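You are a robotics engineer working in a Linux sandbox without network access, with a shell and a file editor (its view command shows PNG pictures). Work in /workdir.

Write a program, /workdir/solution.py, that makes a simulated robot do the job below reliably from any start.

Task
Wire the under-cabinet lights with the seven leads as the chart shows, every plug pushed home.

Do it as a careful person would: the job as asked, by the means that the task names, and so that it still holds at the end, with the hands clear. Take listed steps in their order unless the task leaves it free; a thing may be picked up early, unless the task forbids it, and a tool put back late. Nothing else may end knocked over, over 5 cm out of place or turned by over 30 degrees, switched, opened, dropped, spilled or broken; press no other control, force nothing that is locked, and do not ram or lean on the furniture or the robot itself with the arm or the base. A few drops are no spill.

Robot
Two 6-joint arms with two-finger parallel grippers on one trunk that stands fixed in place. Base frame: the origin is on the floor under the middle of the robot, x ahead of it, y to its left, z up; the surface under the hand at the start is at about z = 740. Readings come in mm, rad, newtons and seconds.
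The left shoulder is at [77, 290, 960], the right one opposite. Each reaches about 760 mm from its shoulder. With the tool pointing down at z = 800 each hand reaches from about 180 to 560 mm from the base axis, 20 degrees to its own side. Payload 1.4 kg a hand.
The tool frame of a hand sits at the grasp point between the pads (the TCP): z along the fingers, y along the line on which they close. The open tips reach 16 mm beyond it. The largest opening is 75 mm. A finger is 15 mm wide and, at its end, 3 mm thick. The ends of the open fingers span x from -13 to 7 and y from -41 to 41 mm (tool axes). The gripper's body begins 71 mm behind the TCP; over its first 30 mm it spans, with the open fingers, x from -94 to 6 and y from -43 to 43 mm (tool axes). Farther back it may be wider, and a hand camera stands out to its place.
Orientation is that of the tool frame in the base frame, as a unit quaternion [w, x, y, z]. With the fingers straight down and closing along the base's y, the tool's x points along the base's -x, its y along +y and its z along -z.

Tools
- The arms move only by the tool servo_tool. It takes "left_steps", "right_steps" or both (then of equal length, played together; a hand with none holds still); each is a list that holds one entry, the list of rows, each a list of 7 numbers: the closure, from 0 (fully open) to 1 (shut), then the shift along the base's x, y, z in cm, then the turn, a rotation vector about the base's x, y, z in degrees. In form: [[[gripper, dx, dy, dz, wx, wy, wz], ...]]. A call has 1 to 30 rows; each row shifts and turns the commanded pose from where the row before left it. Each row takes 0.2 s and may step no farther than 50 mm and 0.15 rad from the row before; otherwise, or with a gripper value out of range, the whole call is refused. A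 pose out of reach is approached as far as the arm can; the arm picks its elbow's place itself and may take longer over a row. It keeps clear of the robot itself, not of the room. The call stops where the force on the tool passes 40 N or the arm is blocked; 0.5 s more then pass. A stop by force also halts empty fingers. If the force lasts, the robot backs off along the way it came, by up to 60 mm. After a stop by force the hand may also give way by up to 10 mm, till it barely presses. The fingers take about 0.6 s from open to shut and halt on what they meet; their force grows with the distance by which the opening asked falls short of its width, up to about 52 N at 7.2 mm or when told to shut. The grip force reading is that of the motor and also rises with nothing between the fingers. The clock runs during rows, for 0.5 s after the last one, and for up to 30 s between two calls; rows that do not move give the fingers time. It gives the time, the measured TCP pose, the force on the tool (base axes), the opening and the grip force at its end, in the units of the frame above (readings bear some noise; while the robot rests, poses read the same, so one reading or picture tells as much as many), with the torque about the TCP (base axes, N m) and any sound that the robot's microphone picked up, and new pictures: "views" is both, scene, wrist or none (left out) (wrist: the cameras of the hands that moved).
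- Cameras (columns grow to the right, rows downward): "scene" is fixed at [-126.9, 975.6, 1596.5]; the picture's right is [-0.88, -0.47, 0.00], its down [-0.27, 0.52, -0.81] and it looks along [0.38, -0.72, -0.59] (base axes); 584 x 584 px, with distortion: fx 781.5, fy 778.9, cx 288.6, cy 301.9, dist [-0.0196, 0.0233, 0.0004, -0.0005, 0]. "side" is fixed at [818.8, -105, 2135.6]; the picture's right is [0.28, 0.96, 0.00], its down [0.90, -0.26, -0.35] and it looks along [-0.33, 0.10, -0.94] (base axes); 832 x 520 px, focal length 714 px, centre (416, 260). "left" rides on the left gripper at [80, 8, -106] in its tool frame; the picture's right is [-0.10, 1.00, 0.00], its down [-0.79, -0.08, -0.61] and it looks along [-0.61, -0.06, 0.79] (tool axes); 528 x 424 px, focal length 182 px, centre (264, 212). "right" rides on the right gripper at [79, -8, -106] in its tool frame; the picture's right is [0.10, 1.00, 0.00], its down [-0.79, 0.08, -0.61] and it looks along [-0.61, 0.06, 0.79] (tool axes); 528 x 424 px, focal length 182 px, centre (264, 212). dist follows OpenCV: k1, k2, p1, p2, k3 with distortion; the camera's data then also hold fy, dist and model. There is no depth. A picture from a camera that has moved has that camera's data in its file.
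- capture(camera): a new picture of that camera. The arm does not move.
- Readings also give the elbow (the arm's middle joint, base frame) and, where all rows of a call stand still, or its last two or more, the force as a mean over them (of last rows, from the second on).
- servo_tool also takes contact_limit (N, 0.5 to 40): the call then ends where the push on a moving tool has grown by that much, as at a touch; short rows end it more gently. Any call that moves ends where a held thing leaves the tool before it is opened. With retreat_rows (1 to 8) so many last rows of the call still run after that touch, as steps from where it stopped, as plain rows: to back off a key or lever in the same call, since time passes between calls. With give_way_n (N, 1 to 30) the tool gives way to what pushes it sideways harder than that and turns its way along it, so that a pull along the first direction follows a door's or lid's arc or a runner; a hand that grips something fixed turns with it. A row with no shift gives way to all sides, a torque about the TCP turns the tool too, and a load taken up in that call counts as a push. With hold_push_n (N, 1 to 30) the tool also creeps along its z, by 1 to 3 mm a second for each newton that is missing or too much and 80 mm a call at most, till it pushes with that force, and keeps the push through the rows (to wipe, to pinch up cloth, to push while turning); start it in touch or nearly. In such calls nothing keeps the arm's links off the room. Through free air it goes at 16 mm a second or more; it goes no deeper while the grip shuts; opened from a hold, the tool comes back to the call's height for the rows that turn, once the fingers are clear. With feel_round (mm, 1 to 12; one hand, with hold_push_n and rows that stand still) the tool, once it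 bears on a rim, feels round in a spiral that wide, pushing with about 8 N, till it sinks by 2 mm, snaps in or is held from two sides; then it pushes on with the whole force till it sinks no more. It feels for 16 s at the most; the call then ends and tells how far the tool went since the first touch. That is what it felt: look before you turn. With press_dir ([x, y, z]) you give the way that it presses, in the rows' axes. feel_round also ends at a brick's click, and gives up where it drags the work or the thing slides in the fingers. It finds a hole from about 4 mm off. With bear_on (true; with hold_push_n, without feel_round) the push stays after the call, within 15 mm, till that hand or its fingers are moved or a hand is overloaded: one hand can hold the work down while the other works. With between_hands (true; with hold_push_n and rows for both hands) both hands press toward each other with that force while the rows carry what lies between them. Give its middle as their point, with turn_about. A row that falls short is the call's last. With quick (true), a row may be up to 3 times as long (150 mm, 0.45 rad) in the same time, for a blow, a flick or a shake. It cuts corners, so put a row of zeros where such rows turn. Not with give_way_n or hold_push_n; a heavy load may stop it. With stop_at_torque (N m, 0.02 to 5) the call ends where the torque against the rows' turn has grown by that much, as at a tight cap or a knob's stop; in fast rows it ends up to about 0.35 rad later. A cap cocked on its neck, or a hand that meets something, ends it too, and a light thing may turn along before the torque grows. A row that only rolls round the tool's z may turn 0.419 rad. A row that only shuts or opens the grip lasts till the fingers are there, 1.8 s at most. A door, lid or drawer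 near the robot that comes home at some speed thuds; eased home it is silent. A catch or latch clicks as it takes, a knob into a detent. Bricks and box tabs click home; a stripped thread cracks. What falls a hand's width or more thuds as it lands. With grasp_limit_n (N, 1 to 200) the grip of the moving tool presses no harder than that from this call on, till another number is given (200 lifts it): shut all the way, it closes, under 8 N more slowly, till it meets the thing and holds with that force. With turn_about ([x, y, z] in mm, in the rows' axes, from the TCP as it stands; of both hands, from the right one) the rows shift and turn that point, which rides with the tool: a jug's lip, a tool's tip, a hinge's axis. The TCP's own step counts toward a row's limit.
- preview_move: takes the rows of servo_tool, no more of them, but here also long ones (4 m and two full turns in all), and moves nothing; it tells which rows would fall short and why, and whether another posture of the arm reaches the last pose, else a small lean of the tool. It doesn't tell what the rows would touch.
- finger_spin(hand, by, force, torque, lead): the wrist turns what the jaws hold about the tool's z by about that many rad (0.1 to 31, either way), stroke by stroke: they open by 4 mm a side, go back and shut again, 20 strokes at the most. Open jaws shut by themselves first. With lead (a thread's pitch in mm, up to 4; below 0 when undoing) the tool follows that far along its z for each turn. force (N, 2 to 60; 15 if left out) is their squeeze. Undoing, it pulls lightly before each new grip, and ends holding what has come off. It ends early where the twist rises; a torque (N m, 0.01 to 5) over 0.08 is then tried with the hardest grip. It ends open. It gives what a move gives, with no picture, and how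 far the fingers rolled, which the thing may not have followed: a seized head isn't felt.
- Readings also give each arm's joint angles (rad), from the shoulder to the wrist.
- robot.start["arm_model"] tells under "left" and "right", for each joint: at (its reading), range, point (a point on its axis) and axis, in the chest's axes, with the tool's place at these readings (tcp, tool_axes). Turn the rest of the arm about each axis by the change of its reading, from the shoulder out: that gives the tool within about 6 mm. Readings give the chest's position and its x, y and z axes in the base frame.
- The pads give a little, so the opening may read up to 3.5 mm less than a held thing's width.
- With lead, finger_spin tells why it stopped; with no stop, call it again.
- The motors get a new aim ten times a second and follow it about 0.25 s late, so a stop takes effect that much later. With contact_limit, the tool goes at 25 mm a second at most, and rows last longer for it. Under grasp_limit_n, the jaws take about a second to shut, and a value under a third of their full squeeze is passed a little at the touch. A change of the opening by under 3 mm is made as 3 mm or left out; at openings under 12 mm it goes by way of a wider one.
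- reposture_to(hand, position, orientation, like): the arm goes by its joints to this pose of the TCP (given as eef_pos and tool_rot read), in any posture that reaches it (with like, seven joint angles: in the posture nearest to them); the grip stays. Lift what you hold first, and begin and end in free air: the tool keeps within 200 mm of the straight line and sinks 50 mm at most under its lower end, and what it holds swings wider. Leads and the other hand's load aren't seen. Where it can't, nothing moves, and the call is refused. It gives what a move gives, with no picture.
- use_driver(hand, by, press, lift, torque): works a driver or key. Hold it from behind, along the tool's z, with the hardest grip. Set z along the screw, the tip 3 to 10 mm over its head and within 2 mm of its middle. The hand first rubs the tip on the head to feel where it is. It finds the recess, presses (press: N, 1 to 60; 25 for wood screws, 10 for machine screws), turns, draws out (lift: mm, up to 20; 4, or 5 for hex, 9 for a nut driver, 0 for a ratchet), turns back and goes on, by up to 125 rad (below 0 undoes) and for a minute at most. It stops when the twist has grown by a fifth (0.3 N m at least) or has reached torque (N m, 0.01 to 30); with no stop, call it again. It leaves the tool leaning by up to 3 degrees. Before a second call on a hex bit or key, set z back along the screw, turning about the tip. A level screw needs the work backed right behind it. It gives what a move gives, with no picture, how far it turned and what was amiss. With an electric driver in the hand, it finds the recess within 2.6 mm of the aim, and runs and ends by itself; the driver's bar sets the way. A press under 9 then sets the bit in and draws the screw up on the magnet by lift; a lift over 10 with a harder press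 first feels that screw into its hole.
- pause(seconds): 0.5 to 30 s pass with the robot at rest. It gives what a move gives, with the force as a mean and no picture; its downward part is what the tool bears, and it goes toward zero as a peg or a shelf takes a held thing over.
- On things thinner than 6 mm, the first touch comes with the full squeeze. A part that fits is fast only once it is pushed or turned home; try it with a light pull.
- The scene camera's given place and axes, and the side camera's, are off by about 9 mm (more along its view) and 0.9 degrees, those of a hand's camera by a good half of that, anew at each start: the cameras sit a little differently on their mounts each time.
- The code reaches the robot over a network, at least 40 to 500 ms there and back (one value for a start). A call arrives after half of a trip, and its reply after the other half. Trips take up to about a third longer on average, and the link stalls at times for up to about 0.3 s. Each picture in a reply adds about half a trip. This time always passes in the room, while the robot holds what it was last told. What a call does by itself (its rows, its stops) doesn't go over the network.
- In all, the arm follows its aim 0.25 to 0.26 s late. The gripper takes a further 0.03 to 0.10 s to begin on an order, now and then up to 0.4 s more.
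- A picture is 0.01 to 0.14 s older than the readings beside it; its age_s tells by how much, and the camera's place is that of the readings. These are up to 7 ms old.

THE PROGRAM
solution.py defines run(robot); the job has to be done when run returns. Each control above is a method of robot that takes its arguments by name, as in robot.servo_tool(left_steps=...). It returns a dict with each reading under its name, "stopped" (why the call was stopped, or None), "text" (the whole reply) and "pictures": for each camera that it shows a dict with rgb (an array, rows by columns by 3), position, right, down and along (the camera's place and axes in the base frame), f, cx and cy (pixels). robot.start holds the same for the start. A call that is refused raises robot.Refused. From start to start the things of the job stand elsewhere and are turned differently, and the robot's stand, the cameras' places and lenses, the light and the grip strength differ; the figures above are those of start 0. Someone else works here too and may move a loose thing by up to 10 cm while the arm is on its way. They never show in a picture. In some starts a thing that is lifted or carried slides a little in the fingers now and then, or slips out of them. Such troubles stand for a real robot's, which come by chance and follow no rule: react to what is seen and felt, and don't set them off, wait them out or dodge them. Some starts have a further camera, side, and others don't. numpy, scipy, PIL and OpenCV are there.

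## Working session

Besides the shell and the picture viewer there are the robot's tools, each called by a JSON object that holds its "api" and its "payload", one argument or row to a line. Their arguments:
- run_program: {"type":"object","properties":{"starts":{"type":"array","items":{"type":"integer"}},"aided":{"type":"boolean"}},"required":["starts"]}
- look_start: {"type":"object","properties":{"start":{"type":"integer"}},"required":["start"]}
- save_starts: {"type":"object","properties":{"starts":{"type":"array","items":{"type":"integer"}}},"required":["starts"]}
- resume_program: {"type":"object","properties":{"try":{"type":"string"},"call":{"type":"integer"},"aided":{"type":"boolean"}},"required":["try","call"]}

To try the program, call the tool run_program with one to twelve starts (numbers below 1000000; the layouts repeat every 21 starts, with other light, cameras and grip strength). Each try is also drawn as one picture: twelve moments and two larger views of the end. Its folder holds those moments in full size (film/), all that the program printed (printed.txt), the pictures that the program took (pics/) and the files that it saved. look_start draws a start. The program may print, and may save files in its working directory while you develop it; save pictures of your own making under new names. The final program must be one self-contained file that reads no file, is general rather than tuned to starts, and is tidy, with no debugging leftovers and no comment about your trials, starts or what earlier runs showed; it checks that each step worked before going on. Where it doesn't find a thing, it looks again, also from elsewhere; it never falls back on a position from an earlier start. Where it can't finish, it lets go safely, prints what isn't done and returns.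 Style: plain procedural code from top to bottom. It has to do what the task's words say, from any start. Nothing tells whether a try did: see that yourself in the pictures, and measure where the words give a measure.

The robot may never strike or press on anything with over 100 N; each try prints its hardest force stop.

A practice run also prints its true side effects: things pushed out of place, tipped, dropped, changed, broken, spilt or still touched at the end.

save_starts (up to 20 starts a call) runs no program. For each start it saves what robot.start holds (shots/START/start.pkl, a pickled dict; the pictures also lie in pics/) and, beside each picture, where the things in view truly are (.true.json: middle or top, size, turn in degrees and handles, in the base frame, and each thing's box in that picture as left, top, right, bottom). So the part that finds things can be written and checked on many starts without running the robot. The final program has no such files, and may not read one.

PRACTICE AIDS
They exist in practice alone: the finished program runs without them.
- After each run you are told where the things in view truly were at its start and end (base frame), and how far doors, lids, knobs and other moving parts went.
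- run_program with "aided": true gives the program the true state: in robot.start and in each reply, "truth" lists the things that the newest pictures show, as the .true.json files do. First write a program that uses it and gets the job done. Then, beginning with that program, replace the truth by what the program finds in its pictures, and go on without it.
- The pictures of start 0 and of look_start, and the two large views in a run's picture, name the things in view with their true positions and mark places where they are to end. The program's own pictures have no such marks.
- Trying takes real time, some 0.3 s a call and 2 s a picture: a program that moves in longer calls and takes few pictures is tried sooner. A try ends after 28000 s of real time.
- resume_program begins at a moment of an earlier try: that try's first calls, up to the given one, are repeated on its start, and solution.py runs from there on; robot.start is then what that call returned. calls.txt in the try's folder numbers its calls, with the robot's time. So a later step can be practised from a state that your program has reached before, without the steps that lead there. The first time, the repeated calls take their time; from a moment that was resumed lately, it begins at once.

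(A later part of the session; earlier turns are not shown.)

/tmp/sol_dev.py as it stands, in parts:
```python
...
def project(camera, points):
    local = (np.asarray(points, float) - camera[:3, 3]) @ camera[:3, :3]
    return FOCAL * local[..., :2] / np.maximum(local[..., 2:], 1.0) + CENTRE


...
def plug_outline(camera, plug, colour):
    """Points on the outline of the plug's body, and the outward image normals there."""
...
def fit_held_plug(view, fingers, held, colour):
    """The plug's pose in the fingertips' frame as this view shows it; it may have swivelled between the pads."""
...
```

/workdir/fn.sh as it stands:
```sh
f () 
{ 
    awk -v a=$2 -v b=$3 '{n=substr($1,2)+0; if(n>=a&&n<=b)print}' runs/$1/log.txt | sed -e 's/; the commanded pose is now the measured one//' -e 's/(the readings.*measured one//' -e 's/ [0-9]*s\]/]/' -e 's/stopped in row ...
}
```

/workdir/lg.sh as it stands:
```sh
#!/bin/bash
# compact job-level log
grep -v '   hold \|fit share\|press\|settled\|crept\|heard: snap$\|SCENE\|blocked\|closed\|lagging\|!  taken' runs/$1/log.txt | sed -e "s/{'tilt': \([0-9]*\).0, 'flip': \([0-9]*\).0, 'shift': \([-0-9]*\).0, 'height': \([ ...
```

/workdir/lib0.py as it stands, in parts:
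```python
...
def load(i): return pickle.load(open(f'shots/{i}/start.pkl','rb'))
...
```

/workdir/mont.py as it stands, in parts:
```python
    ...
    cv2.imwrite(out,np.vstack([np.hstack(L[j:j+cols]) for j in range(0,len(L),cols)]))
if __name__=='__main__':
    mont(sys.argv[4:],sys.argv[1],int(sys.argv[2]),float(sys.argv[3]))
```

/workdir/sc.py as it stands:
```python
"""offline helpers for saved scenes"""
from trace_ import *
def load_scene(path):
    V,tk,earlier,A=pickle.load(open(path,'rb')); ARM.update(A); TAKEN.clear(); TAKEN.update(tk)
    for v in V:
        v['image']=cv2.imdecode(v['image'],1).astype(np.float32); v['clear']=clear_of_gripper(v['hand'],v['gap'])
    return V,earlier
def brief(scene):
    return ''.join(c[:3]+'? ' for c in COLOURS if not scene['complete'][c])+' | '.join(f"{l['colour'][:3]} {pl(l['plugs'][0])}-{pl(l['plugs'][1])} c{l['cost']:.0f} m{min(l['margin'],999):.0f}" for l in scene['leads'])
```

{"api": "run_program", "payload": {
  "starts": [43,46,27,38,28,29,30,31],
  "aided": true
}}

```text
start 43: the program ran to its end; ended at 1187 s after 605 calls; force stops 4, the hardest at 43 N; side effects: none; picture: runs/029_start43/film.png
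truly, at the start (base frame, mm): white lead middle [305.0, 324.0, 743.0]; white plug middle [407.0, 348.0, 747.0], turned -93.0 degrees; white plug middle [403.0, 288.0, 747.0], turned -93.0 degrees; white lead middle [282.0, 95.0, 743.0]; white plug middle [375.0, 146.0, 747.0], turned -78.0 degrees; white plug middle [387.0, 87.0, 747.0], turned -78.0 degrees; blue lead middle [405.0, 94.0, 745.0]; blue plug middle [515.0, 110.0, 747.0], turned -101.0 degrees; blue plug middle [504.0, 50.0, 747.0], turned -101.0 degrees; white lead middle [391.0, 9.0, 743.0]; white plug middle [494.0, -8.0, 747.0], turned -116.0 degrees; white plug middle [468.0, -62.0, 747.0], turned -116.0 degrees; white lead middle [397.0, -192.0, 743.0]; white plug middle [500.0, -171.0, 747.0], turned -95.0 degrees; white plug middle [495.0, -230.0, 747.0], turned -95.0 degrees; black lead middle [275.0, -215.0, 742.0]
truly, at the end (base frame, mm): white lead middle [453.0, 314.0, 760.0]; white plug middle [547.0, 380.0, 782.0], turned -89.0 degrees; white plug middle [546.0, 243.0, 781.0], turned -90.0 degrees; white lead middle [462.0, 174.0, 760.0]; white plug middle [546.0, 283.0, 781.0], turned -90.0 degrees; white plug middle [546.0, 65.0, 782.0], turned -91.0 degrees; blue lead middle [448.0, -84.0, 760.0]; blue plug middle [549.0, -15.0, 782.0], turned -89.0 degrees; blue plug middle [549.0, -142.0, 782.0], turned -90.0 degrees; white lead middle [458.0, -148.0, 760.0]; white plug middle [546.0, -55.0, 782.0], turned -89.0 degrees; white plug middle [546.0, -226.0, 781.0], turned -89.0 degrees; white lead middle [447.0, -297.0, 761.0]; white plug middle [546.0, -266.0, 782.0], turned -89.0 degrees; white plug middle [547.0, -323.0, 782.0], turned -90.0 degrees; black lead middle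 [454.0, 98.0, 775.0]
taken 14 scenes 21 real 1538

start 46: the program ran to its end; ended at 1124 s after 495 calls; force stops 1, the hardest at 48 N; side effects: none; picture: runs/029_start46/film.png
truly, at the start (base frame, mm): white lead middle [258.0, 333.0, 743.0]; white plug middle [361.0, 352.0, 747.0], turned -96.0 degrees; white plug middle [354.0, 292.0, 747.0], turned -96.0 degrees; white lead middle [355.0, 242.0, 743.0]; white plug middle [463.0, 235.0, 747.0], turned -114.0 degrees; white plug middle [439.0, 180.0, 747.0], turned -113.0 degrees; blue lead middle [279.0, 31.0, 743.0]; blue plug middle [374.0, 86.0, 747.0], turned -76.0 degrees; blue plug middle [388.0, 28.0, 747.0], turned -76.0 degrees; white lead middle [341.0, -77.0, 743.0]; white plug middle [437.0, -42.0, 747.0], turned -83.0 degrees; white plug middle [444.0, -102.0, 747.0], turned -83.0 degrees; white lead middle [251.0, -173.0, 743.0]; white plug middle [342.0, -122.0, 747.0], turned -77.0 degrees; white plug middle [357.0, -179.0, 747.0], turned -81.0 degrees; black lead middle [315.0, -179.0, 746.0]
truly, at the end (base frame, mm): white lead middle [258.0, 333.0, 743.0]; white plug middle [361.0, 352.0, 747.0], turned -96.0 degrees; white plug middle [354.0, 292.0, 747.0], turned -96.0 degrees; white lead middle [401.0, 137.0, 752.0]; white plug middle [486.0, 249.0, 747.0], turned -62.0 degrees; white plug middle [497.0, 65.0, 782.0], turned -90.0 degrees; blue lead middle [397.0, -81.0, 761.0]; blue plug middle [499.0, -15.0, 782.0], turned -89.0 degrees; blue plug middle [499.0, -142.0, 782.0], turned -90.0 degrees; white lead middle [406.0, -139.0, 760.0]; white plug middle [496.0, -55.0, 781.0], turned -89.0 degrees; white plug middle [496.0, -226.0,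 781.0], turned -90.0 degrees; white lead middle [398.0, -298.0, 761.0]; white plug middle [497.0, -266.0, 782.0], turned -89.0 degrees; white plug middle [497.0, -323.0, 782.0], turned -90.0 degrees; black lead middle [300.0, 446.0, 744.0]
taken 9 scenes 32 real 1303

start 27: the program ran to its end; ended at 1680 s after 695 calls; force stops 1, the hardest at 40 N; side effects: none; picture: runs/029_start27/film.png
truly, at the start (base frame, mm): white lead middle [301.0, 315.0, 743.0]; white plug middle [378.0, 385.0, 747.0], turned -64.0 degrees; white plug middle [404.0, 331.0, 747.0], turned -64.0 degrees; white lead middle [405.0, 204.0, 743.0]; white plug middle [478.0, 282.0, 747.0], turned -60.0 degrees; white plug middle [507.0, 229.0, 747.0], turned -60.0 degrees; blue lead middle [362.0, 141.0, 744.0]; blue plug middle [469.0, 170.0, 747.0], turned -91.0 degrees; blue plug middle [468.0, 109.0, 747.0], turned -93.0 degrees; white lead middle [413.0, 27.0, 744.0]; white plug middle [513.0, 53.0, 747.0], turned -91.0 degrees; white plug middle [512.0, -4.0, 747.0], turned -92.0 degrees; white lead middle [396.0, -25.0, 744.0]; white plug middle [500.0, -48.0, 747.0], turned -119.0 degrees; white plug middle [470.0, -100.0, 747.0], turned -120.0 degrees; black lead middle [384.0, -270.0, 743.0]
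truly, at the end (base frame, mm): white lead middle [488.0, 385.0, 772.0]; white plug middle [546.0, 293.0, 782.0], turned -90.0 degrees; white plug middle [546.0, 430.0, 781.0], turned -90.0 degrees; white lead middle [464.0, 227.0, 784.0]; white plug middle [546.0, 332.0, 782.0], turned -87.0 degrees; white plug middle [545.0, 115.0, 782.0], turned -91.0 degrees; blue lead middle [448.0, -30.0, 761.0]; blue plug middle [549.0, 35.0, 782.0], turned -90.0 degrees; blue plug middle [549.0, -92.0, 782.0], turned -90.0 degrees; white lead middle [456.0, -90.0, 760.0]; white plug middle [546.0, -5.0, 781.0], turned -89.0 degrees; white plug middle [546.0, -176.0, 781.0], turned -89.0 degrees; white lead middle [448.0, -248.0, 759.0]; white plug middle [546.0, -216.0, 781.0], turned -89.0 degrees; white plug middle [546.0, -273.0, 781.0], turned -90.0 degrees; black lead middle [348.0, -445.0, 743.0]
taken 12 scenes 32 real 1991

start 38: the program ran to its end; ended at 1279 s after 572 calls; force stops 1, the hardest at 40 N; side effects: none; picture: runs/029_start38/film.png
truly, at the start (base frame, mm): white lead middle [324.0, 329.0, 743.0]; white plug middle [419.0, 373.0, 747.0], turned -81.0 degrees; white plug middle [428.0, 314.0, 747.0], turned -81.0 degrees; white lead middle [361.0, 177.0, 745.0]; white plug middle [438.0, 258.0, 747.0], turned -58.0 degrees; white plug middle [455.0, 204.0, 747.0], turned -54.0 degrees; blue lead middle [380.0, 127.0, 744.0]; blue plug middle [491.0, 139.0, 747.0], turned -99.0 degrees; blue plug middle [478.0, 79.0, 747.0], turned -100.0 degrees; white lead middle [366.0, 63.0, 744.0]; white plug middle [466.0, 35.0, 747.0], turned -121.0 degrees; white plug middle [435.0, -16.0, 747.0], turned -124.0 degrees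; white lead middle [342.0, -152.0, 743.0]; white plug middle [437.0, -104.0, 747.0], turned -80.0 degrees; white plug middle [447.0, -163.0, 747.0], turned -80.0 degrees; black lead middle [311.0, -290.0, 743.0]
truly, at the end (base frame, mm): white lead middle [452.0, 363.0, 760.0]; white plug middle [546.0, 430.0, 781.0], turned -89.0 degrees; white plug middle [546.0, 293.0, 781.0], turned -90.0 degrees; white lead middle [482.0, 237.0, 785.0]; white plug middle [546.0, 333.0, 782.0], turned -89.0 degrees; white plug middle [546.0, 116.0, 782.0], turned -93.0 degrees; blue lead middle [448.0, -32.0, 759.0]; blue plug middle [549.0, 35.0, 782.0], turned -90.0 degrees; blue plug middle [549.0, -92.0, 782.0], turned -90.0 degrees; white lead middle [456.0, -87.0, 760.0]; white plug middle [546.0, -5.0, 782.0], turned -89.0 degrees; white plug middle [546.0, -176.0, 782.0], turned -91.0 degrees; white lead middle [448.0, -248.0, 760.0]; white plug middle [546.0, -216.0, 781.0], turned -89.0 degrees; white plug middle [546.0, -273.0, 781.0], turned -90.0 degrees; black lead middle [447.0, 143.0, 760.0]
taken 14 scenes 18 real 1796

start 28: the program ran to its end; ended at 995 s after 381 calls; force stops 1, the hardest at 40 N; side effects: none; picture: runs/029_start28/film.png
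truly, at the start (base frame, mm): white lead middle [366.0, 392.0, 743.0]; white plug middle [436.0, 471.0, 747.0], turned -58.0 degrees; white plug middle [467.0, 419.0, 747.0], turned -58.0 degrees; white lead middle [278.0, 337.0, 745.0]; white plug middle [383.0, 337.0, 747.0], turned -107.0 degrees; white plug middle [366.0, 275.0, 747.0], turned -110.0 degrees; blue lead middle [340.0, 259.0, 743.0]; blue plug middle [446.0, 289.0, 747.0], turned -90.0 degrees; blue plug middle [446.0, 229.0, 747.0], turned -90.0 degrees; white lead middle [322.0, 17.0, 743.0]; white plug middle [400.0, 87.0, 747.0], turned -64.0 degrees; white plug middle [424.0, 32.0, 747.0], turned -67.0 degrees; white lead middle [275.0, -53.0, 746.0]; white plug middle [344.0, 35.0, 747.0], turned -50.0 degrees; white plug middle [368.0, -18.0, 747.0], turned -49.0 degrees; black lead middle [317.0, -84.0, 743.0]
truly, at the end (base frame, mm): white lead middle [366.0, 392.0, 743.0]; white plug middle [436.0, 471.0, 747.0], turned -58.0 degrees; white plug middle [467.0, 419.0, 747.0], turned -58.0 degrees; white lead middle [278.0, 337.0, 745.0]; white plug middle [383.0, 337.0, 747.0], turned -107.0 degrees; white plug middle [366.0, 275.0, 747.0], turned -110.0 degrees; blue lead middle [340.0, 259.0, 743.0]; blue plug middle [446.0, 289.0, 747.0], turned -90.0 degrees; blue plug middle [446.0, 229.0, 747.0], turned -90.0 degrees; white lead middle [322.0, 17.0, 743.0]; white plug middle [400.0, 87.0, 747.0], turned -64.0 degrees; white plug middle [424.0, 32.0, 747.0], turned -67.0 degrees; white lead middle [275.0, -53.0, 746.0]; white plug middle [344.0, 35.0, 747.0], turned -50.0 degrees; white plug middle [368.0, -18.0, 747.0], turned -49.0 degrees; black lead middle [317.0, -84.0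, 743.0]
taken 1 scenes 32 real 1071

start 29: the program ran to its end; ended at 1449 s after 695 calls; force stops 3, the hardest at 42 N; side effects: none; picture: runs/029_start29/film.png
truly, at the start (base frame, mm): white lead middle [348.0, 241.0, 743.0]; white plug middle [451.0, 249.0, 747.0], turned -102.0 degrees; white plug middle [439.0, 190.0, 747.0], turned -102.0 degrees; white lead middle [285.0, -24.0, 743.0]; white plug middle [367.0, 43.0, 747.0], turned -67.0 degrees; white plug middle [390.0, -12.0, 747.0], turned -67.0 degrees; blue lead middle [368.0, 12.0, 745.0]; blue plug middle [473.0, -12.0, 747.0], turned -116.0 degrees; blue plug middle [446.0, -66.0, 747.0], turned -116.0 degrees; white lead middle [370.0, -125.0, 743.0]; white plug middle [474.0, -120.0, 747.0], turned -104.0 degrees; white plug middle [459.0, -178.0, 747.0], turned -104.0 degrees; white lead middle [321.0, -249.0, 743.0]; white plug middle [426.0, -232.0, 747.0], turned -98.0 degrees; white plug middle [417.0, -292.0, 747.0], turned -98.0 degrees; black lead middle [390.0, -437.0, 743.0]
truly, at the end (base frame, mm): white lead middle [452.0, 210.0, 759.0]; white plug middle [545.0, 280.0, 781.0], turned -89.0 degrees; white plug middle [546.0, 143.0, 781.0], turned -90.0 degrees; white lead middle [461.0, 73.0, 763.0]; white plug middle [546.0, 183.0, 781.0], turned -89.0 degrees; white plug middle [546.0, -35.0, 782.0], turned -91.0 degrees; blue lead middle [448.0, -176.0, 761.0]; blue plug middle [549.0, -115.0, 782.0], turned -90.0 degrees; blue plug middle [549.0, -242.0, 782.0], turned -90.0 degrees; white lead middle [456.0, -238.0, 761.0]; white plug middle [547.0, -155.0, 782.0], turned -90.0 degrees; white plug middle [546.0, -326.0, 781.0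], turned -91.0 degrees; white lead middle [448.0, -396.0, 761.0]; white plug middle [547.0, -366.0, 782.0], turned -90.0 degrees; white plug middle [547.0, -423.0, 782.0], turned -90.0 degrees; black lead middle [458.0, -2.0, 773.0]
taken 13 scenes 32 real 1733

start 30: the program ran to its end; ended at 1435 s after 784 calls; force stops 0; side effects: none; picture: runs/029_start30/film.png
truly, at the start (base frame, mm): white lead middle [357.0, 259.0, 743.0]; white plug middle [449.0, 308.0, 747.0], turned -79.0 degrees; white plug middle [460.0, 249.0, 747.0], turned -79.0 degrees; white lead middle [408.0, 102.0, 743.0]; white plug middle [495.0, 163.0, 747.0], turned -72.0 degrees; white plug middle [514.0, 106.0, 747.0], turned -71.0 degrees; blue lead middle [334.0, 32.0, 745.0]; blue plug middle [446.0, 30.0, 747.0], turned -106.0 degrees; blue plug middle [425.0, -28.0, 747.0], turned -108.0 degrees; white lead middle [399.0, -40.0, 743.0]; white plug middle [501.0, -15.0, 747.0], turned -93.0 degrees; white plug middle [497.0, -75.0, 747.0], turned -94.0 degrees; white lead middle [383.0, -302.0, 743.0]; white plug middle [458.0, -228.0, 747.0], turned -62.0 degrees; white plug middle [486.0, -281.0, 747.0], turned -62.0 degrees; black lead middle [296.0, -392.0, 744.0]
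truly, at the end (base frame, mm): white lead middle [452.0, 264.0, 760.0]; white plug middle [546.0, 330.0, 781.0], turned -89.0 degrees; white plug middle [546.0, 193.0, 781.0], turned -90.0 degrees; white lead middle [462.0, 123.0, 762.0]; white plug middle [546.0, 233.0, 783.0], turned -90.0 degrees; white plug middle [547.0, 15.0, 782.0], turned -91.0 degrees; blue lead middle [466.0, -119.0, 765.0]; blue plug middle [548.0, -192.0, 782.0], turned -91.0 degrees; blue plug middle [549.0, -65.0, 782.0], turned -90.0 degrees; white lead middle [456.0, -190.0, 760.0]; white plug middle [547.0, -105.0, 782.0], turned -90.0 degrees; white plug middle [546.0, -276.0, 781.0], turned -91.0 degrees; white lead middle [448.0, -344.0, 761.0]; white plug middle [547.0, -316.0, 782.0], turned -90.0 degrees; white plug middle [547.0, -373.0, 782.0], turned -90.0 degrees; black lead middle [448.0, 40.0, 760.0]
taken 14 scenes 23 real 1940

start 31: the program ran to its end; ended at 841 s after 311 calls; force stops 2, the hardest at 40 N; side effects: none; picture: runs/029_start31/film.png
truly, at the start (base frame, mm): white lead middle [315.0, 401.0, 743.0]; white plug middle [418.0, 384.0, 747.0], turned -116.0 degrees; white plug middle [391.0, 330.0, 747.0], turned -116.0 degrees; white lead middle [263.0, 252.0, 743.0]; white plug middle [366.0, 277.0, 747.0], turned -93.0 degrees; white plug middle [362.0, 217.0, 747.0], turned -93.0 degrees; blue lead middle [302.0, 176.0, 743.0]; blue plug middle [417.0, 168.0, 747.0], turned -124.0 degrees; blue plug middle [383.0, 118.0, 747.0], turned -124.0 degrees; white lead middle [279.0, -5.0, 743.0]; white plug middle [383.0, -1.0, 747.0], turned -105.0 degrees; white plug middle [368.0, -59.0, 747.0], turned -105.0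 degrees; white lead middle [349.0, -83.0, 743.0]; white plug middle [457.0, -65.0, 747.0], turned -128.0 degrees; white plug middle [420.0, -112.0, 747.0], turned -128.0 degrees; black lead middle [259.0, -290.0, 743.0]
truly, at the end (base frame, mm): white lead middle [315.0, 401.0, 743.0]; white plug middle [418.0, 384.0, 747.0], turned -116.0 degrees; white plug middle [391.0, 330.0, 747.0], turned -116.0 degrees; white lead middle [263.0, 252.0, 743.0]; white plug middle [366.0, 277.0, 747.0], turned -93.0 degrees; white plug middle [362.0, 217.0, 747.0], turned -93.0 degrees; blue lead middle [302.0, 176.0, 743.0]; blue plug middle [417.0, 168.0, 747.0], turned -124.0 degrees; blue plug middle [383.0, 118.0, 747.0], turned -124.0 degrees; white lead middle [279.0, -5.0, 743.0]; white plug middle [383.0, -1.0, 747.0], turned -105.0 degrees; white plug middle [368.0, -59.0, 747.0], turned -105.0 degrees; white lead middle [349.0, -83.0, 743.0]; white plug middle [457.0, -65.0, 747.0], turned -128.0 degrees; white plug middle [420.0, -112.0, 747.0], turned -128.0 degrees; black lead middle [256.0, -286.0, 743.0]
taken 1 scenes 32 real 901
```

```bash
cd /workdir; for s in 28 31 46; do echo == $s; ./lg.sh 029_start$s | cut -c1-330 | head -16; done
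```

```text
== 28

12 white (-113,-404,7 15d) -> 4 OUT ; r ; MISSED ; MISSED ; MISSED ; plug_in 4 OUT FAILED ; lay [-110.0, -364.4 0d] 
53 white (-108,-363,7 6d) -> 4 OUT ; r ; MISSED ; REGRIP ; plug_in 4 OUT FAILED 
97 white (-23,-369,7 -11d) -> 4 OUT ; r gap 26.7 FAILED 
105 white (-86,-466,6 -32d) -> 5 IN ; r gap 26.7 FAILED 
113 white (-142,-124,7 40d) -> 4 IN lift ; r t35 f0 s-5 h3.0 g21 r2.2 gap 20.9 FAILED 
121 white (-165,-70,7 41d) -> 4 IN lift ; r gap 26.7 FAILED 
129 white (-23,-370,7 -11d) -> 4 OUT ; ! stopped in row 11 (right hand): the force on the tool passed its limit at 40 N (the readings are fro ; r gap 26.7 FAILED 
139 white (-86,-466,7 -32d) -> 5 IN ; r ; OK 
167 white (-41,-372,7 -7d) -> 4 OUT ; r ; MISSED ; MISSED ; REGRIP ; plug_in 4 OUT FAILED ; noway white (-22,-370,7 -4d) -> 4 OUT ; noway white (-21,-370,7 -4d) -> 4 OUT 
224 draw_out 5 IN True ; noway white (-22,-370,7 -3d) -> 4 OUT ; noway white (-22,-370,7 -3d) -> 4 OUT 
239 draw_out 5 IN True ; noway white (-22,-370,7 -3d) -> 4 OUT ; noway white (-22,-370,7 -4d) -> 4 OUT 
254 draw_out 5 IN True ; noway white (-22,-370,7 -3d) -> 4 OUT ; noway white (-22,-370,7 -3d) -> 4 OUT 
269 draw_out 5 IN True ; noway white (-22,-370,7 -4d) -> 4 OUT ; noway white (-22,-370,7 -4d) -> 4 OUT 
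284 draw_out 5 IN True ; noway white (-22,-370,7 -4d) -> 4 OUT ; noway white (-21,-370,7 -4d) -> 4 OUT 
299 draw_out 5 IN True ; noway white (-22,-370,7 -4d) -> 4 OUT ; noway white (-22,-370,7 -4d) -> 4 OUT 
== 31
; poor view left (10, 90) 
14 white (-72,-427,7 17d) -> 4 OUT ; r ; OK 
40 white (-52,-477,7 -21d) -> 5 IN ; r ; MISSED ; REGRIP ; ! stopped in row 9 (right hand): the force on the tool passed its limit at 40 N (the readings are from ; ! stopped in row 8 (right hand): the force on the tool passed its limit at 40 N (the readings are from ; BAD HOLD ; plug_in 5 IN FAILED ; lay [-110.0, -417.4 0d] 
88 white (-58,-446,7 -22d) -> 5 IN ; r gap 26.7 FAILED 
96 white (-59,-446,6 -22d) -> 5 IN ; r gap 26.7 FAILED ; noway white (-58,-446,7 -22d) -> 5 IN ; noway white (-58,-446,7 -22d) -> 5 IN 
112 draw_out 4 OUT True ; noway white (-58,-446,7 -22d) -> 5 IN ; poor view left (31, 142) ; poor view left (24, 167) ; noway white (-58,-446,7 -22d) -> 5 IN 
131 draw_out 4 OUT True ; noway white (-58,-446,7 -22d) -> 5 IN ; noway white (-58,-446,7 -22d) -> 5 IN 
146 draw_out 4 OUT True ; noway white (-58,-446,7 -21d) -> 5 IN ; noway white (-58,-446,7 -21d) -> 5 IN 
161 draw_out 4 OUT True ; noway white (-58,-446,7 -21d) -> 5 IN ; noway white (-58,-446,7 -22d) -> 5 IN 
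176 draw_out 4 OUT True ; noway white (-58,-446,7 -21d) -> 5 IN ; noway white (-58,-446,7 -22d) -> 5 IN 
191 draw_out 4 OUT True ; noway white (-58,-446,7 -22d) -> 5 IN ; noway white (-58,-446,7 -22d) -> 5 IN 
206 draw_out 4 OUT True ; noway white (-58,-446,7 -21d) -> 5 IN ; noway white (-58,-446,7 -22d) -> 5 IN 
221 draw_out 4 OUT True ; noway white (-58,-446,6 -22d) -> 5 IN ; noway white (-58,-446,7 -22d) -> 5 IN 
236 draw_out 4 OUT True ; noway white (-58,-446,7 -22d) -> 5 IN ; noway white (-58,-446,7 -22d) -> 5 IN 
251 draw_out 4 OUT True ; noway white (-58,-446,7 -21d) -> 5 IN ; noway white (-58,-446,7 -22d) -> 5 IN 
266 draw_out 4 OUT True ; noway white (-58,-446,6 -22d) -> 5 IN ; noway white (-58,-446,6 -22d) -> 5 IN 
== 46

12 white (-112,-378,7 2d) -> 4 OUT ; r ; BAD HOLD ; plug_in 4 OUT FAILED ; lay [-110.0, -358.0 0d] ; ! stopped in row 4 (right hand): the force on the tool passed its limit at 48 N (the readings are from 
29 white (-111,-357,7 5d) -> 4 OUT ; r ; MISSED ; MISSED ; OK ; poor view right (25, 173) 
72 white (-87,-459,7 -32d) -> 5 IN ; r ; OK 
100 black (-89,-191,7 -19d) -> ASIDE ; l t35 f0 s-2 h3.0 g27 r4.0 ; lay [-100.0, 450.0 0d] 
121 white (-153,-183,7 9d) -> 4 IN lift ; r ; land [-115.0, -252.8 45d] ; OK 
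151 white (-124,-236,7 42d) -> 3 OUT ; r ; OK 
176 white (-65,-107,7 7d) -> 3 IN ; r ; OK 
203 white (-70,-57,7 49d) -> hub B ; r ; OK 
228 blue (-123,22,6 14d) -> touch switch lift ; r ; land [-165.0, -57.0 45d] ; OK 
258 blue (-163,-47,7 65d) -> hub SWITCH ; r ; OK ; noway white (-148,347,7 -6d) -> ASIDE ; noway white (-156,287,7 -6d) -> ASIDE 
286 white (-72,175,7 -23d) -> hub A ; l ; OK 
313 white (-60,205,7 33d) -> 2 IN ; l ; REGRIP ; plug_in 2 IN FAILED 
347 white (-23,245,7 29d) -> 2 IN ; l gap 26.7 FAILED 
355 white (-23,245,7 28d) -> 2 IN ; l gap 26.6 FAILED ; noway white (-23,244,7 28d) -> 2 IN ; noway white (-23,245,7 28d) -> 2 IN 
371 draw_out hub A True ; noway white (-23,245,7 28d) -> 2 IN ; noway white (-23,245,7 28d) -> 2 IN 
```

```bash
cd /workdir && . ./fn.sh; f 029_start28 12 106 175 | grep -v 'settled\|closed'; echo; f 029_start31 40 97 175 | grep -v 'settled\|closed'
```

```text
[12] SCENE 1  
[12] JOB white (-113,-404,7 15d s1.40 t0.41) -> 4 OUT b0.0
[13]     fit share 0.91 moved [-0.9, -0.7, 0.1, -1.4, -0.2, -1.0] [-114.1, -405.1, 6.7] ypr [13.6, -0.3, -0.8] 
[18]   take right {'tilt': 35.0, 'flip': 0.0, 'shift': -5.0, 'height': 3.0, 'gap': 27.0, 'room': 4.0, 'worth': 4.0} [-5.9, 0.0, -0.6] ang 35.2
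[19]     hold [-5.9, 0.0, -0.6] ang 35.2 -> [-6.0, -0.0, -0.5] ang 42.5 [-115.8, -367.4, 60.8] ypr [-0.1, -37.2, -0.0] 
[25]     crept pin [-1.1, -1.1, -5.7] ypr [-0.2, -1.8, -0.5] F [-2.2, 0.4, 0.2] 
[25]   MISSED
[27]     hold [-6.0, -0.0, -0.5] ang 42.5 -> [-6.0, -0.0, -0.5] ang 43.2 [-114.6, -366.7, 61.6] ypr [0.0, -30.3, -0.1] 
[33]     crept pin [-1.0, -0.9, -5.4] ypr [-0.2, -1.8, -0.2] F [-3.0, 0.4, 2.0] 
[33]   MISSED
[35]     hold [-6.0, -0.0, -0.5] ang 43.2 -> [-6.1, -0.0, -0.5] ang 43.1 [-115.6, -367.8, 60.9] ypr [0.3, -29.8, 0.0] 
[41]     crept pin [-2.4, -0.1, -5.1] ypr [0.2, -1.7, -0.2] F [-0.9, -0.1, -1.2] 
[41]   MISSED
[42]   plug_in 4 OUT FAILED
[42]   lay [-110.0, -364.4, 7.0] ypr [0.0, -0.0, 0.0]
[53] SCENE 2  
[53] JOB white (-108,-363,7 6d s1.30 t0.42) -> 4 OUT b0.0
[54]     fit share 0.91 moved [-0.3, -0.5, 0.1, -1.6, 0.1, -1.2] [-108.2, -363.6, 6.6] ypr [4.5, 0.3, -0.5] 
[61]   take right {'tilt': 35.0, 'flip': 0.0, 'shift': -5.0, 'height': 3.0, 'gap': 27.0, 'room': 4.0, 'worth': 4.0} [-5.0, -0.0, -1.6] ang 34.8
[62]     hold [-5.0, -0.0, -1.6] ang 34.8 -> [-5.5, 0.0, -1.2] ang 39.2 [-115.8, -366.6, 59.7] ypr [0.0, -34.3, -0.2] 
[68]     crept pin [-0.4, -0.3, -4.0] ypr [0.1, -1.2, -0.1] F [-2.6, 0.0, -0.3] 
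[68]   MISSED
[70]     hold [-5.5, 0.0, -1.2] ang 39.2 -> [-5.7, 0.0, -1.0] ang 41.7 [-115.2, -366.7, 61.8] ypr [0.0, -32.2, -0.1] 
[76]     crept pin [0.7, 1.3, -2.0] ypr [-0.2, -1.5, -0.5] F [-2.5, 0.1, 0.9] 
[77]     press 14.0 -2.5 pin [0.3, 1.8, -2.6] ypr [-0.0, -0.9, -0.0] F [0.0, 0.1, 1.0]
[78]     press 17.0 0.0 pin [3.8, 0.1, -2.0] ypr [-0.2, -1.0, -0.2] F [-3.7, 1.2, 4.6]
[79]     press 21.0 0.0 pin [4.1, 0.8, -1.6] ypr [0.1, -0.9, -0.1] F [-1.2, 0.0, -0.4]
[80]     press 25.0 0.0 pin [4.5, 0.3, -1.3] ypr [-0.4, -0.5, -0.3] F [3.2, 0.6, -1.6]
[81]   ! r 10 (right hand): the arm was blocked
[81]     press 27.0 0.0 pin [-14.8, -1.2, -15.7] ypr [0.0, -5.5, -0.4] F [-1.6, 0.5, -0.2]
[82]     press -2 -4 pin [-0.4, -0.0, -5.2] ypr [-0.2, -1.3, -0.2] F [0.1, -0.6, -0.7]
[83]     press 0 0 pin [0.9, -1.0, -4.7] ypr [-0.4, -1.0, -0.1] F [-5.2, -1.0, 3.2]
[86]   lagging [[-23.5, 1.0, -14.7]]
[87]   lagging [[-21.9, 0.6, -13.7]]
[87]   REGRIP
[88]     press 0.0 -14.0 pin [10.8, -0.8, 19.9] ypr [-0.3, 6.2, 0.6] F [-0.5, 0.0, 0.7] gap 0.0
[88]   plug_in 4 OUT FAILED
[89]   lagging [[-23.5, 0.7, -17.9]]
[90]   lagging [[-22.7, 0.4, -15.2]]
[91]   lagging [[-2.6, 0.8, -2.6], [-29.4, 1.6, -17.4]]
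[92]   lagging [[-1.8, 1.8, -1.7], [-24.4, 1.1, -16.7]]
[93]   lagging [[-1.9, -1.8, 2.1], [-23.0, -0.5, -14.6]]
[94]   lagging [[-3.8, -0.1, -3.2], [-21.9, -2.4, -14.6]]
[95]   lagging [[-1.3, -1.7, -1.9], [-24.9, -2.2, -17.2]]
[96]   lagging [[-0.7, -0.6, 3.7], [-24.3, 0.9, -17.9]]
[97]   lagging [[-0.5, -1.0, 3.7], [-22.3, -0.3, -17.3]]
[97] SCENE 3  
[97] JOB white (-23,-369,7 -11d s1.38 t0.51) -> 4 OUT b0.0
[98]   lagging [[-25.6, 0.4, -27.6], [0.5, -2.4, -1.7]]
[98]     fit share 0.90 moved [-1.4, 0.2, 0.6, -0.0, -0.0, -0.4] [-24.3, -369.2, 7.3] ypr [-11.8, 0.2, 2.0] 
[98]   take right {'tilt': 35.0, 'flip': 0.0, 'shift': -5.0, 'height': 3.0, 'gap': 27.0, 'room': 4.0, 'worth': 4.0} gap 26.7 FAILED
[99]   lagging [[-1.4, 0.5, 0.2], [-22.6, 0.5, -20.2]]
[100]   lagging [[-0.6, -1.3, -1.2], [-22.4, -0.9, -14.6]]
[101]   lagging [[-0.1, -0.7, 3.0], [-22.5, -1.2, -14.3]]
[102]   lagging [[0.2, -3.4, 2.2], [-25.6, -0.5, -17.8]]
[103]   lagging [[-0.9, 0.9, 3.6], [-24.9, -0.1, -13.8]]
[104]   lagging [[-0.9, -2.1, -2.2], [-24.1, -1.4, -16.1]]
[105]   lagging [[-2.8, 0.7, 0.0], [-24.6, 1.0, -17.2]]
[105] SCENE 4  
[105] JOB white (-86,-466,6 -32d s1.44 t0.54) -> 5 IN b0.4
[106]   lagging [[-26.6, 1.2, -18.6], [0.1, -0.8, -1.5]]
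[106]     fit share 0.92 moved [-1.0, 0.5, 0.7, 0.1, -0.3, -1.2] [-87.1, -465.5, 7.0] ypr [-32.8, 0.5, -0.9] 
[106]   take right {'tilt': 35.0, 'flip': 0.0, 'shift': -5.0, 'height': 3.0, 'gap': 27.0, 'room': 4.0, 'worth': 4.0} gap 26.7 FAILED

[40] SCENE 2  whi (-52,-477,7 -21d s1.51 t0.64)-4 OUT c16 m233
[40] JOB white (-52,-477,7 -21d s1.51 t0.64) -> 5 IN b0.0
[41]     fit share 0.91 moved [-1.1, 0.2, 0.1, -0.9, -0.2, -1.9] [-53.5, -477.2, 7.1] ypr [-22.9, 1.3, -0.5] 
[45]   take right {'tilt': 35.0, 'flip': 0.0, 'shift': -5.0, 'height': 3.0, 'gap': 27.0, 'room': 4.0, 'worth': 4.0} [-6.8, -0.0, -0.7] ang 33.6
[46]     hold [-6.8, -0.0, -0.7] ang 33.6 -> [-6.5, -0.0, 0.0] ang 42.5 [-116.0, -426.3, 59.0] ypr [-0.6, -38.8, -0.2] 
[52]     crept pin [-0.2, -1.1, -4.7] ypr [-0.2, -1.1, -0.1] F [-2.4, -0.9, 2.1] 
[52]   MISSED
[54]     hold [-6.5, -0.0, 0.0] ang 42.5 -> [-6.6, 0.0, -0.1] ang 42.5 [-115.3, -425.2, 59.8] ypr [-0.2, -29.6, -0.0] 
[60]     crept pin [0.2, -1.2, -3.1] ypr [-0.3, -1.0, 0.1] F [-3.5, 0.4, 2.4] 
[61]     press 14.0 -2.5 pin [1.4, -1.3, -2.7] ypr [-0.4, -0.4, 0.0] F [5.5, 0.2, -3.0]
[62]     press 17.0 0.0 pin [2.6, -1.4, -3.1] ypr [-0.5, -0.6, 0.0] F [-4.7, 0.1, 4.2]
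[63]     press 21.0 0.0 pin [3.0, -0.9, -2.8] ypr [-0.4, -0.7, 0.1] F [-0.9, -0.2, 2.3]
[64]     press 25.0 0.0 pin [3.6, -0.9, -2.9] ypr [-0.4, -0.7, 0.3] F [-2.9, 0.6, 3.7]
[65]   ! r 10 (right hand): the arm was blocked
[65]     press 27.0 0.0 pin [0.8, -1.5, -2.8] ypr [-0.6, -2.0, 0.1] F [-3.2, 0.7, 1.8]
[66]     press -2 -4 pin [0.5, -0.8, -3.4] ypr [-0.1, -0.6, -0.1] F [0.7, -0.7, 1.9]
[67]     press 0 0 pin [1.7, -0.4, -2.6] ypr [-0.1, -0.6, -0.2] F [-3.4, -0.4, 1.2]
[72]   REGRIP
[73]     press 21.0 0.0 pin [4.9, -0.4, -1.0] ypr [-0.1, -0.0, 0.1] F [-6.0, -0.3, 6.8] gap 12.8
[74]   ! r 9 (right hand): the force on the tool passed its limit at 40 N (the readings are from after the stop)
[74]     press 27.0 0.0 pin [-15.3, 0.4, -14.9] ypr [-0.6, -5.0, 0.5] F [-0.9, 0.0, 0.6] gap 12.8
[75]   ! r 8 (right hand): the force on the tool passed its limit at 40 N (the readings are from after the stop)
[75]     press 31.0 0.0 pin [-10.6, 0.1, -24.8] ypr [-0.5, -5.3, 1.3] F [-1.9, 1.0, 0.4] gap 12.8
[76]     press 0.0 -14.0 pin [5.1, -2.3, 11.1] ypr [0.5, 4.3, -0.7] F [-1.2, 0.0, 0.7] gap 12.8
[78]   lagging [[-21.3, 1.8, -12.0]]
[78]   BAD HOLD
[78]   plug_in 5 IN FAILED
[78]   lay [-110.0, -417.4, 7.0] ypr [0.0, -0.0, 0.0]
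[79]   lagging [[-23.5, 2.1, -12.3]]
[82]   lagging [[-0.9, -0.2, -1.8], [-21.2, 3.7, -12.5]]
[83]   lagging [[0.0, -1.4, -1.0], [-22.9, 2.3, -12.4]]
[85]   lagging [[1.1, -0.8, -0.2], [-22.1, 2.4, -12.4]]
[86]   lagging [[-0.3, -2.0, -1.4], [-21.0, 2.6, -13.1]]
[88]   lagging [[0.9, -1.5, -0.0], [-21.2, 0.8, -12.3]]
[88] SCENE 3  whi (-58,-446,7 -22d s1.48 t0.61)-4 OUT c20 m200
[88] JOB white (-58,-446,7 -22d s1.48 t0.61) -> 5 IN b0.0
[89]   lagging [[-21.4, 2.4, -12.5], [1.3, -1.6, -0.2]]
[89]     fit share 0.93 moved [-1.3, 0.3, 0.3, -1.7, -0.1, -1.9] [-59.4, -445.8, 6.9] ypr [-23.9, 1.0, -0.6] 
[89]   take right {'tilt': 35.0, 'flip': 0.0, 'shift': -5.0, 'height': 3.0, 'gap': 27.0, 'room': 4.0, 'worth': 4.0} gap 26.7 FAILED
[92]   lagging [[0.0, -1.8, 0.4], [-21.7, 1.2, -10.7]]
[96] SCENE 4  whi (-59,-446,6 -22d s1.38 t0.57)-4 OUT c20 m230
[96] JOB white (-59,-446,6 -22d s1.38 t0.57) -> 5 IN b2.0
[97]   lagging [[-20.7, 1.8, -12.2], [-0.1, -1.4, -0.7]]
[97]     fit share 0.91 moved [-0.5, 0.1, 0.2, -0.7, -0.1, -2.2] [-59.1, -445.9, 6.6] ypr [-24.1, 0.6, -1.9] 
[97]   take right {'tilt': 35.0, 'flip': 0.0, 'shift': -5.0, 'height': 3.0, 'gap': 27.0, 'room': 4.0, 'worth': 4.0} gap 26.7 FAILED
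```

```bash
cd /workdir
for s in 27 29 30; do echo == $s; ./lg.sh 029_start$s | sed -e 's/; noway[^;]*//2g' -e 's/stopped in row [0-9]* ([a-z]* hand): the force on the tool passed its limit at\( [0-9]* N\)[^;]*/STOP\1/g' -e 's/plug_in [^;]*FAILED/FAIL/g' -e 's/MISSED/X/g' | cut -c1-200 ; done
```

```text
== 27

12 black (-80,-304,6 10d) -> ASIDE ; r t35 f0 s-2 h3.0 g27 r4.0 ; lay [-100.0, -500.0 0d] 
33 white (-136,-381,7 -16d) -> 4 OUT ; r ; OK 
62 white (-139,-459,6 -60d) -> 5 IN ; r ; X ; X ; LOOSE ; FAIL ; lay [-110.0, -419.0 0d] 
112 white (-85,-428,7 -25d) -> 5 IN ; r ; OK 
138 white (-89,-156,7 -30d) -> 4 IN lift ; r ; land [-115.0, -252.8 45d] ; OK 
168 white (-95,-246,7 27d) -> 3 OUT ; r ; X ; OK 
201 white (-45,-4,7 22d) -> hub B ; r ; OK 
229 white (-40,-90,7 17d) -> 3 IN ; r t40 f0 s-7 h3.0 g27 r0.1 ; OK 
256 blue (-94,55,6 -3d) -> touch switch lift ; r ; land [-165.0, -57.0 45d] ; OK 
285 blue (-161,-48,7 62d) -> hub SWITCH ; l ; OK 
314 white (-182,330,7 26d) -> ASIDE ; l t35 f0 s-2 h3.0 g27 r4.0 ; lay [-100.0, 450.0 0d] 
335 white (-52,175,7 31d) -> hub A ; l ; OK 
363 white (-81,226,7 42d) -> 2 IN ; l ; X ; X ; REGRIP ; OK 
416 white (-100,453,8 -1d) -> 2 OUT lift ; l ; land [-115.0, 313.0 45d] ; X ; OK ; noway white (-71,272,7 62d) -> 1 IN 
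470 draw_out 2 OUT True ; noway white (-53,246,7 -15d) -> 1 IN ; ! stopped in row 15 (left hand): the force on the tool changed by as much as was asked 
495 draw_out 2 OUT True ; noway white (-54,247,7 -15d) -> 1 IN 
519 draw_out 2 OUT True ; noway white (-94,266,9 -17d) -> 1 IN 
542 draw_out 2 OUT True ; ! stopped in row 5 (left hand): the held thing left the tool ; noway white (-101,256,8 2d) -> 1 IN 
569 draw_out 2 OUT True ; noway white (-103,255,8 10d) -> 1 IN 
593 draw_out 2 OUT True ; noway white (-102,255,8 9d) -> 1 IN 
616 draw_out 2 OUT True ; noway white (-101,255,8 8d) -> 1 IN 
640 draw_out 2 OUT True 
647 white (-95,303,7 27d) -> 1 IN ; l t35 f0 s6 h6.5 g27 r1.2 gap 12.7 ; lay [-110.0, 382.6 0d] 
666 white (-106,378,7 41d) -> 1 IN ; l ; REGRIP ; OK 
== 29
; poor view right (33, 181) 
16 white (-120,285,7 -12d) -> 2 OUT ; l ; OK 
44 white (-98,342,6 39d) -> 1 IN ; l ; OK ; poor view right (30, 174) 
75 black (-57,-353,6 29d) -> ASIDE ; r t35 f0 s-2 h3.0 g27 r4.0 ; lay [-100.0, -500.0 0d] 
94 white (-156,-409,6 -28d) -> 4 OUT ; r ; OK 
123 white (-176,-474,7 -77d) -> 5 IN ; r t35 f0 s-5 h3.0 g27 r3.7 ; OK ; poor view right (20, 179) 
151 white (-141,-197,7 -8d) -> 4 IN lift ; r ; land [-115.0, -252.8 45d] ; OK 
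180 white (-111,-241,7 38d) -> 3 OUT ; r ; OK ; poor view right (13, 136) 
210 white (-86,-25,7 -14d) -> hub B ; r ; OK ; poor view right (22, 150) 
236 white (-52,-106,7 -4d) -> 3 IN ; r ; OK ; poor view right (22, 173) ; poor view right (11, 71) 
268 blue (-116,30,6 -26d) -> touch switch lift ; r ; land [-165.0, -57.0 45d] ; OK 
300 blue (-170,-41,7 71d) -> hub SWITCH ; r ; OK ; poor view right (12, 121) 
328 white (-169,83,7 23d) -> hub A ; r ; OK 
353 white (-180,155,7 78d) -> 2 IN ; l t0 f0 s-2 h3.0 g27 r4.0 ; lay [-85.0, 294.9 0d] ; poor view right (7, 97) 
373 white (-87,287,9 50d) -> 2 IN ; l ; X ; BAD HOLD ; FAIL ; lay [-85.0, 178.0 -25d] ; poor view right (10, 101) ; poor view right (19, 169) ; poor view right (30, 182) 
406 white (-67,179,7 12d) -> 2 IN ; l ; OK ; poor view right (17, 115) ; poor view right (11, 78) ; poor view right (31, 166) ; poor view right (8, 121) 
441 black (-145,-537,7 -27d) -> hub DC lift ; r ; land [-165.0, 95.0 45d] ; OK ; poor view right (18, 147) 
471 black (-176,179,7 137d) -> driver DC ; r t35 f0 s-2 h3.0 g27 r4.0 gap 27.0 FAILED ; poor view right (26, 165) ; poor view right (17, 119) 
483 black (-175,179,7 137d) -> driver DC ; r t35 f0 s-2 h3.0 g27 r4.0 gap 27.0 FAILED ; noway black (-176,179,7 137d) -> driver DC 
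506 draw_out hub DC True ; poor view right (25, 169) ; poor view right (13, 175) 
517 black (-155,145,8 84d) -> driver DC ; r t35 f0 s-2 h3.0 g21 r-1.2 ; lay [-85.0, 145.3 0d] 
535 black (-70,142,9 31d) -> driver DC ; l ; X ; X ; ! STOP 41 N; REGRIP ; FAIL ; poor view right (19, 110) 
592 black (-24,151,8 -170d) -> driver DC ; ! STOP 42 N; r t35 f180 s-2 h3.0 g27 r4.0 gap 27.0 FAILED 
607 black (-24,150,9 -165d) -> driver DC ; ! STOP 40 N; r t35 f180 s-2 h3.0 g27 r4.0 gap 27.0 FAILED ; noway black (-23,151,8 -172d) -> driver DC ; poor view right (26, 158) 
626 draw_out hub DC False ; noway black (-23,149,8 -156d) -> driver DC 
642 draw_out hub DC True ; poor view right (22, 113) ; noway black (-24,156,9 -161d) -> driver DC ; poor view right (7, 110) 
660 draw_out hub DC False ; noway black (-23,155,8 -161d) -> driver DC 
675 draw_out hub DC True ; poor view right (19, 94) ; noway black (-24,156,9 -164d) -> driver DC ; poor view right (18, 102) ; poor view right (8, 119) 
695 draw_out hub DC False 
== 30

12 black (-173,-288,7 17d) -> ASIDE ; r t35 f0 s-2 h6.5 g27 r2.7 ; lay [-100.0, -500.0 0d] ; poor view right (22, 164) 
33 white (-73,-235,7 29d) -> 4 IN ; r ; OK 
60 white (-100,-184,7 43d) -> 3 OUT ; r ; OK 
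86 white (-62,-30,7 -3d) -> 3 IN lift ; r ; land [-115.0, -156.0 45d] ; OK ; poor view right (9, 158) 
118 white (-103,-148,7 23d) -> hub B ; r t35 f0 s-5 h3.0 g21 r3.7 ; OK 
146 white (-55,-376,7 -24d) -> 4 OUT lift ; r ; land [-115.0, -442.8 -45d] ; X ; X ; X ; FAIL ; lay [-85.0, -396.4 0d] 
192 white (-84,-395,7 -1d) -> 4 OUT ; r ; X ; X ; X ; FAIL ; lay [-110.0, -414.9 0d] ; poor view right (16, 153) 
236 white (-110,-413,7 -5d) -> 4 OUT ; r ; X ; X ; X ; FAIL ; lay [-110.0, -392.6 0d] 
278 white (-108,-389,7 2d) -> 4 OUT ; r ; X ; X ; X ; FAIL ; lay [-110.0, -389.4 0d] 
319 white (-107,-389,7 2d) -> 4 OUT ; r ; X ; X ; X ; FAIL ; lay [-110.0, -388.6 0d] 
361 white (-109,-386,7 2d) -> 4 OUT ; r ; OK ; poor view right (20, 172) 
391 white (-91,-479,7 -34d) -> 5 IN ; r t35 f0 s-7 h3.0 g21 r0.7 ; OK 
418 blue (-108,65,7 54d) -> touch switch lift ; r ; land [-165.0, -72.0 45d] ; OK 
451 blue (-156,-95,7 87d) -> hub SWITCH ; r t35 f0 s-5 h3.0 g21 r0.6 ; OUT OF REACH an: row 1 (row 1: the arm can't t pose from this posture; short by 0.0 mm and 0.087 rad) ; REGRIP ; OK ; OUT OF REAC
497 white (-99,294,7 11d) -> 2 OUT ; l ; X ; X ; X ; FAIL ; lay [-110.0, 238.0 0d] ; poor view right (14, 105) ; poor view right (12, 71) 
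541 white (-109,350,7 21d) -> 1 IN ; l ; OK 
569 white (-103,242,7 -47d) -> 2 OUT ; l ; X ; X ; X ; FAIL ; lay [-110.0, 238.0 0d] ; poor view right (7, 109) ; poor view right (9, 137) ; poor view right (13, 158) 
617 white (-104,235,7 -41d) -> 2 OUT ; l ; X ; OK ; poor view right (23, 156) ; poor view right (10, 156) ; poor view right (12, 175) 
657 white (-45,151,7 18d) -> hub A ; l ; OK 
685 white (-63,207,7 31d) -> 2 IN ; l ; X ; OK ; poor view right (13, 175) 
724 black (-134,-572,7 -11d) -> hub DC lift ; r ; land [-165.0, 95.0 45d] ; OK ; poor view right (17, 167) 
758 black (-169,113,7 66d) -> driver DC ; l ; OK 
```

```bash
cd /workdir && cat > t21.py <<'E'
from sc import *
import glob,re
def holds(pat='029_*'):
    out=[]
    for f in sorted(glob.glob(f'/workdir/runs/{pat}/hold*.pkl'),key=lambda f:(f.split('/')[-2],int(f.split('hold')[-1][:-4]))):
        v,fingers,held,colour,tr=pickle.load(open(f,'rb')); v['image']=cv2.imdecode(v['image'],1).astype(np.float32)
        m=re.search(r'truth \[(.*?)\] \((.*?), (.*?)\)',tr)
        out.append(dict(f=f.split('start')[1][:-4],view=v,fingers=fingers,held=held,colour=colour,pitch=m and float(m[3])-90,yaw=m and float(m[2]),at=m and np.array(eval(m[1]))))
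    return out
def pitch(M): return np.degrees(np.arcsin(M[2,0]))
if __name__=='__main__':
    H=[h for h in holds() if h['pitch'] is not None]; print(len(H)); ims=[]
    for h in H:
        r=S.fit_held_plug(h['view'],h['fingers'],h['held'],h['colour']); h['r']=r
    for c in COLOURS: print(c,' '.join(f"{pitch(h['fingers']@h['held'])-h['pitch']:.0f}>{pitch(h['fingers']@h['r'])-h['pitch']:.0f}" for h in H if h['colour']==c))
    H.sort(key=lambda h:-abs(pitch(h['fingers']@h['r'])-h['pitch']))
    for h in H[:7]+H[-5:]:
        im=cv2.resize(h['view']['image'][165:255,222:292,::-1].astype(np.uint8),None,fx=4.4,fy=4.4,interpolation=cv2.INTER_CUBIC)
        pts,_=plug_outline(h['view']['camera'],h['fingers']@h['r'],h['colour'])
        for p in project(h['view']['camera'],pts): cv2.circle(im,tuple(np.rint((p-[222,165]+.5)*4.4-.5).astype(int).tolist()),1,(0,0,255),-1)
        cv2.putText(im,f"{h['f']} {pitch(h['fingers']@h['r'])-h['pitch']:.0f}",(3,15),0,.55,(0,0,255),1); ims.append(im)
    cv2.imwrite('v/a.png',np.vstack([np.hstack(ims[:6]),np.hstack(ims[6:])]))
E
python t21.py
```

```text
81
white -0>-4 -1>-0 5>3 0>-1 0>-3 1>-1 0>-7 -5>-8 -7>-7 1>-8 -7>-2 1>-8 -1>-5 -1>-6 -0>-1 -1>-1 0>0 1>-2 1>-1 4>7 8>26 1>-4 -1>-2 -1>-6 0>-3 0>-2 -1>-5 -3>-3 -4>-5 -0>-7 -1>-5 -5>-5 -5>-5 -0>-4 -4>-4 1>-0 -0>-8 -7>-7 0>-4 -1>-5 -4>-7 -10>-1 -0>-3 -3>-4 -0>-2 0>-5 -1>-3 -3>-2 -8>-8 0>-5 -9>-9 -0>-8 -0>-9 -8>-9 -9>-10 1>-6 -0>-1 0>-0 -0>0 -0>-3 1>-1 0>-3 -4>-5 0>-8 -2>-1 0>-4 -1>-2 -1>-1 0>-8
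blue 0>1 -0>-0 -1>-1 0>-1 -1>-2 1>-5 0>-0 -0>-0 -0>-0 1>-0 0>0 -1>-1
black 
```

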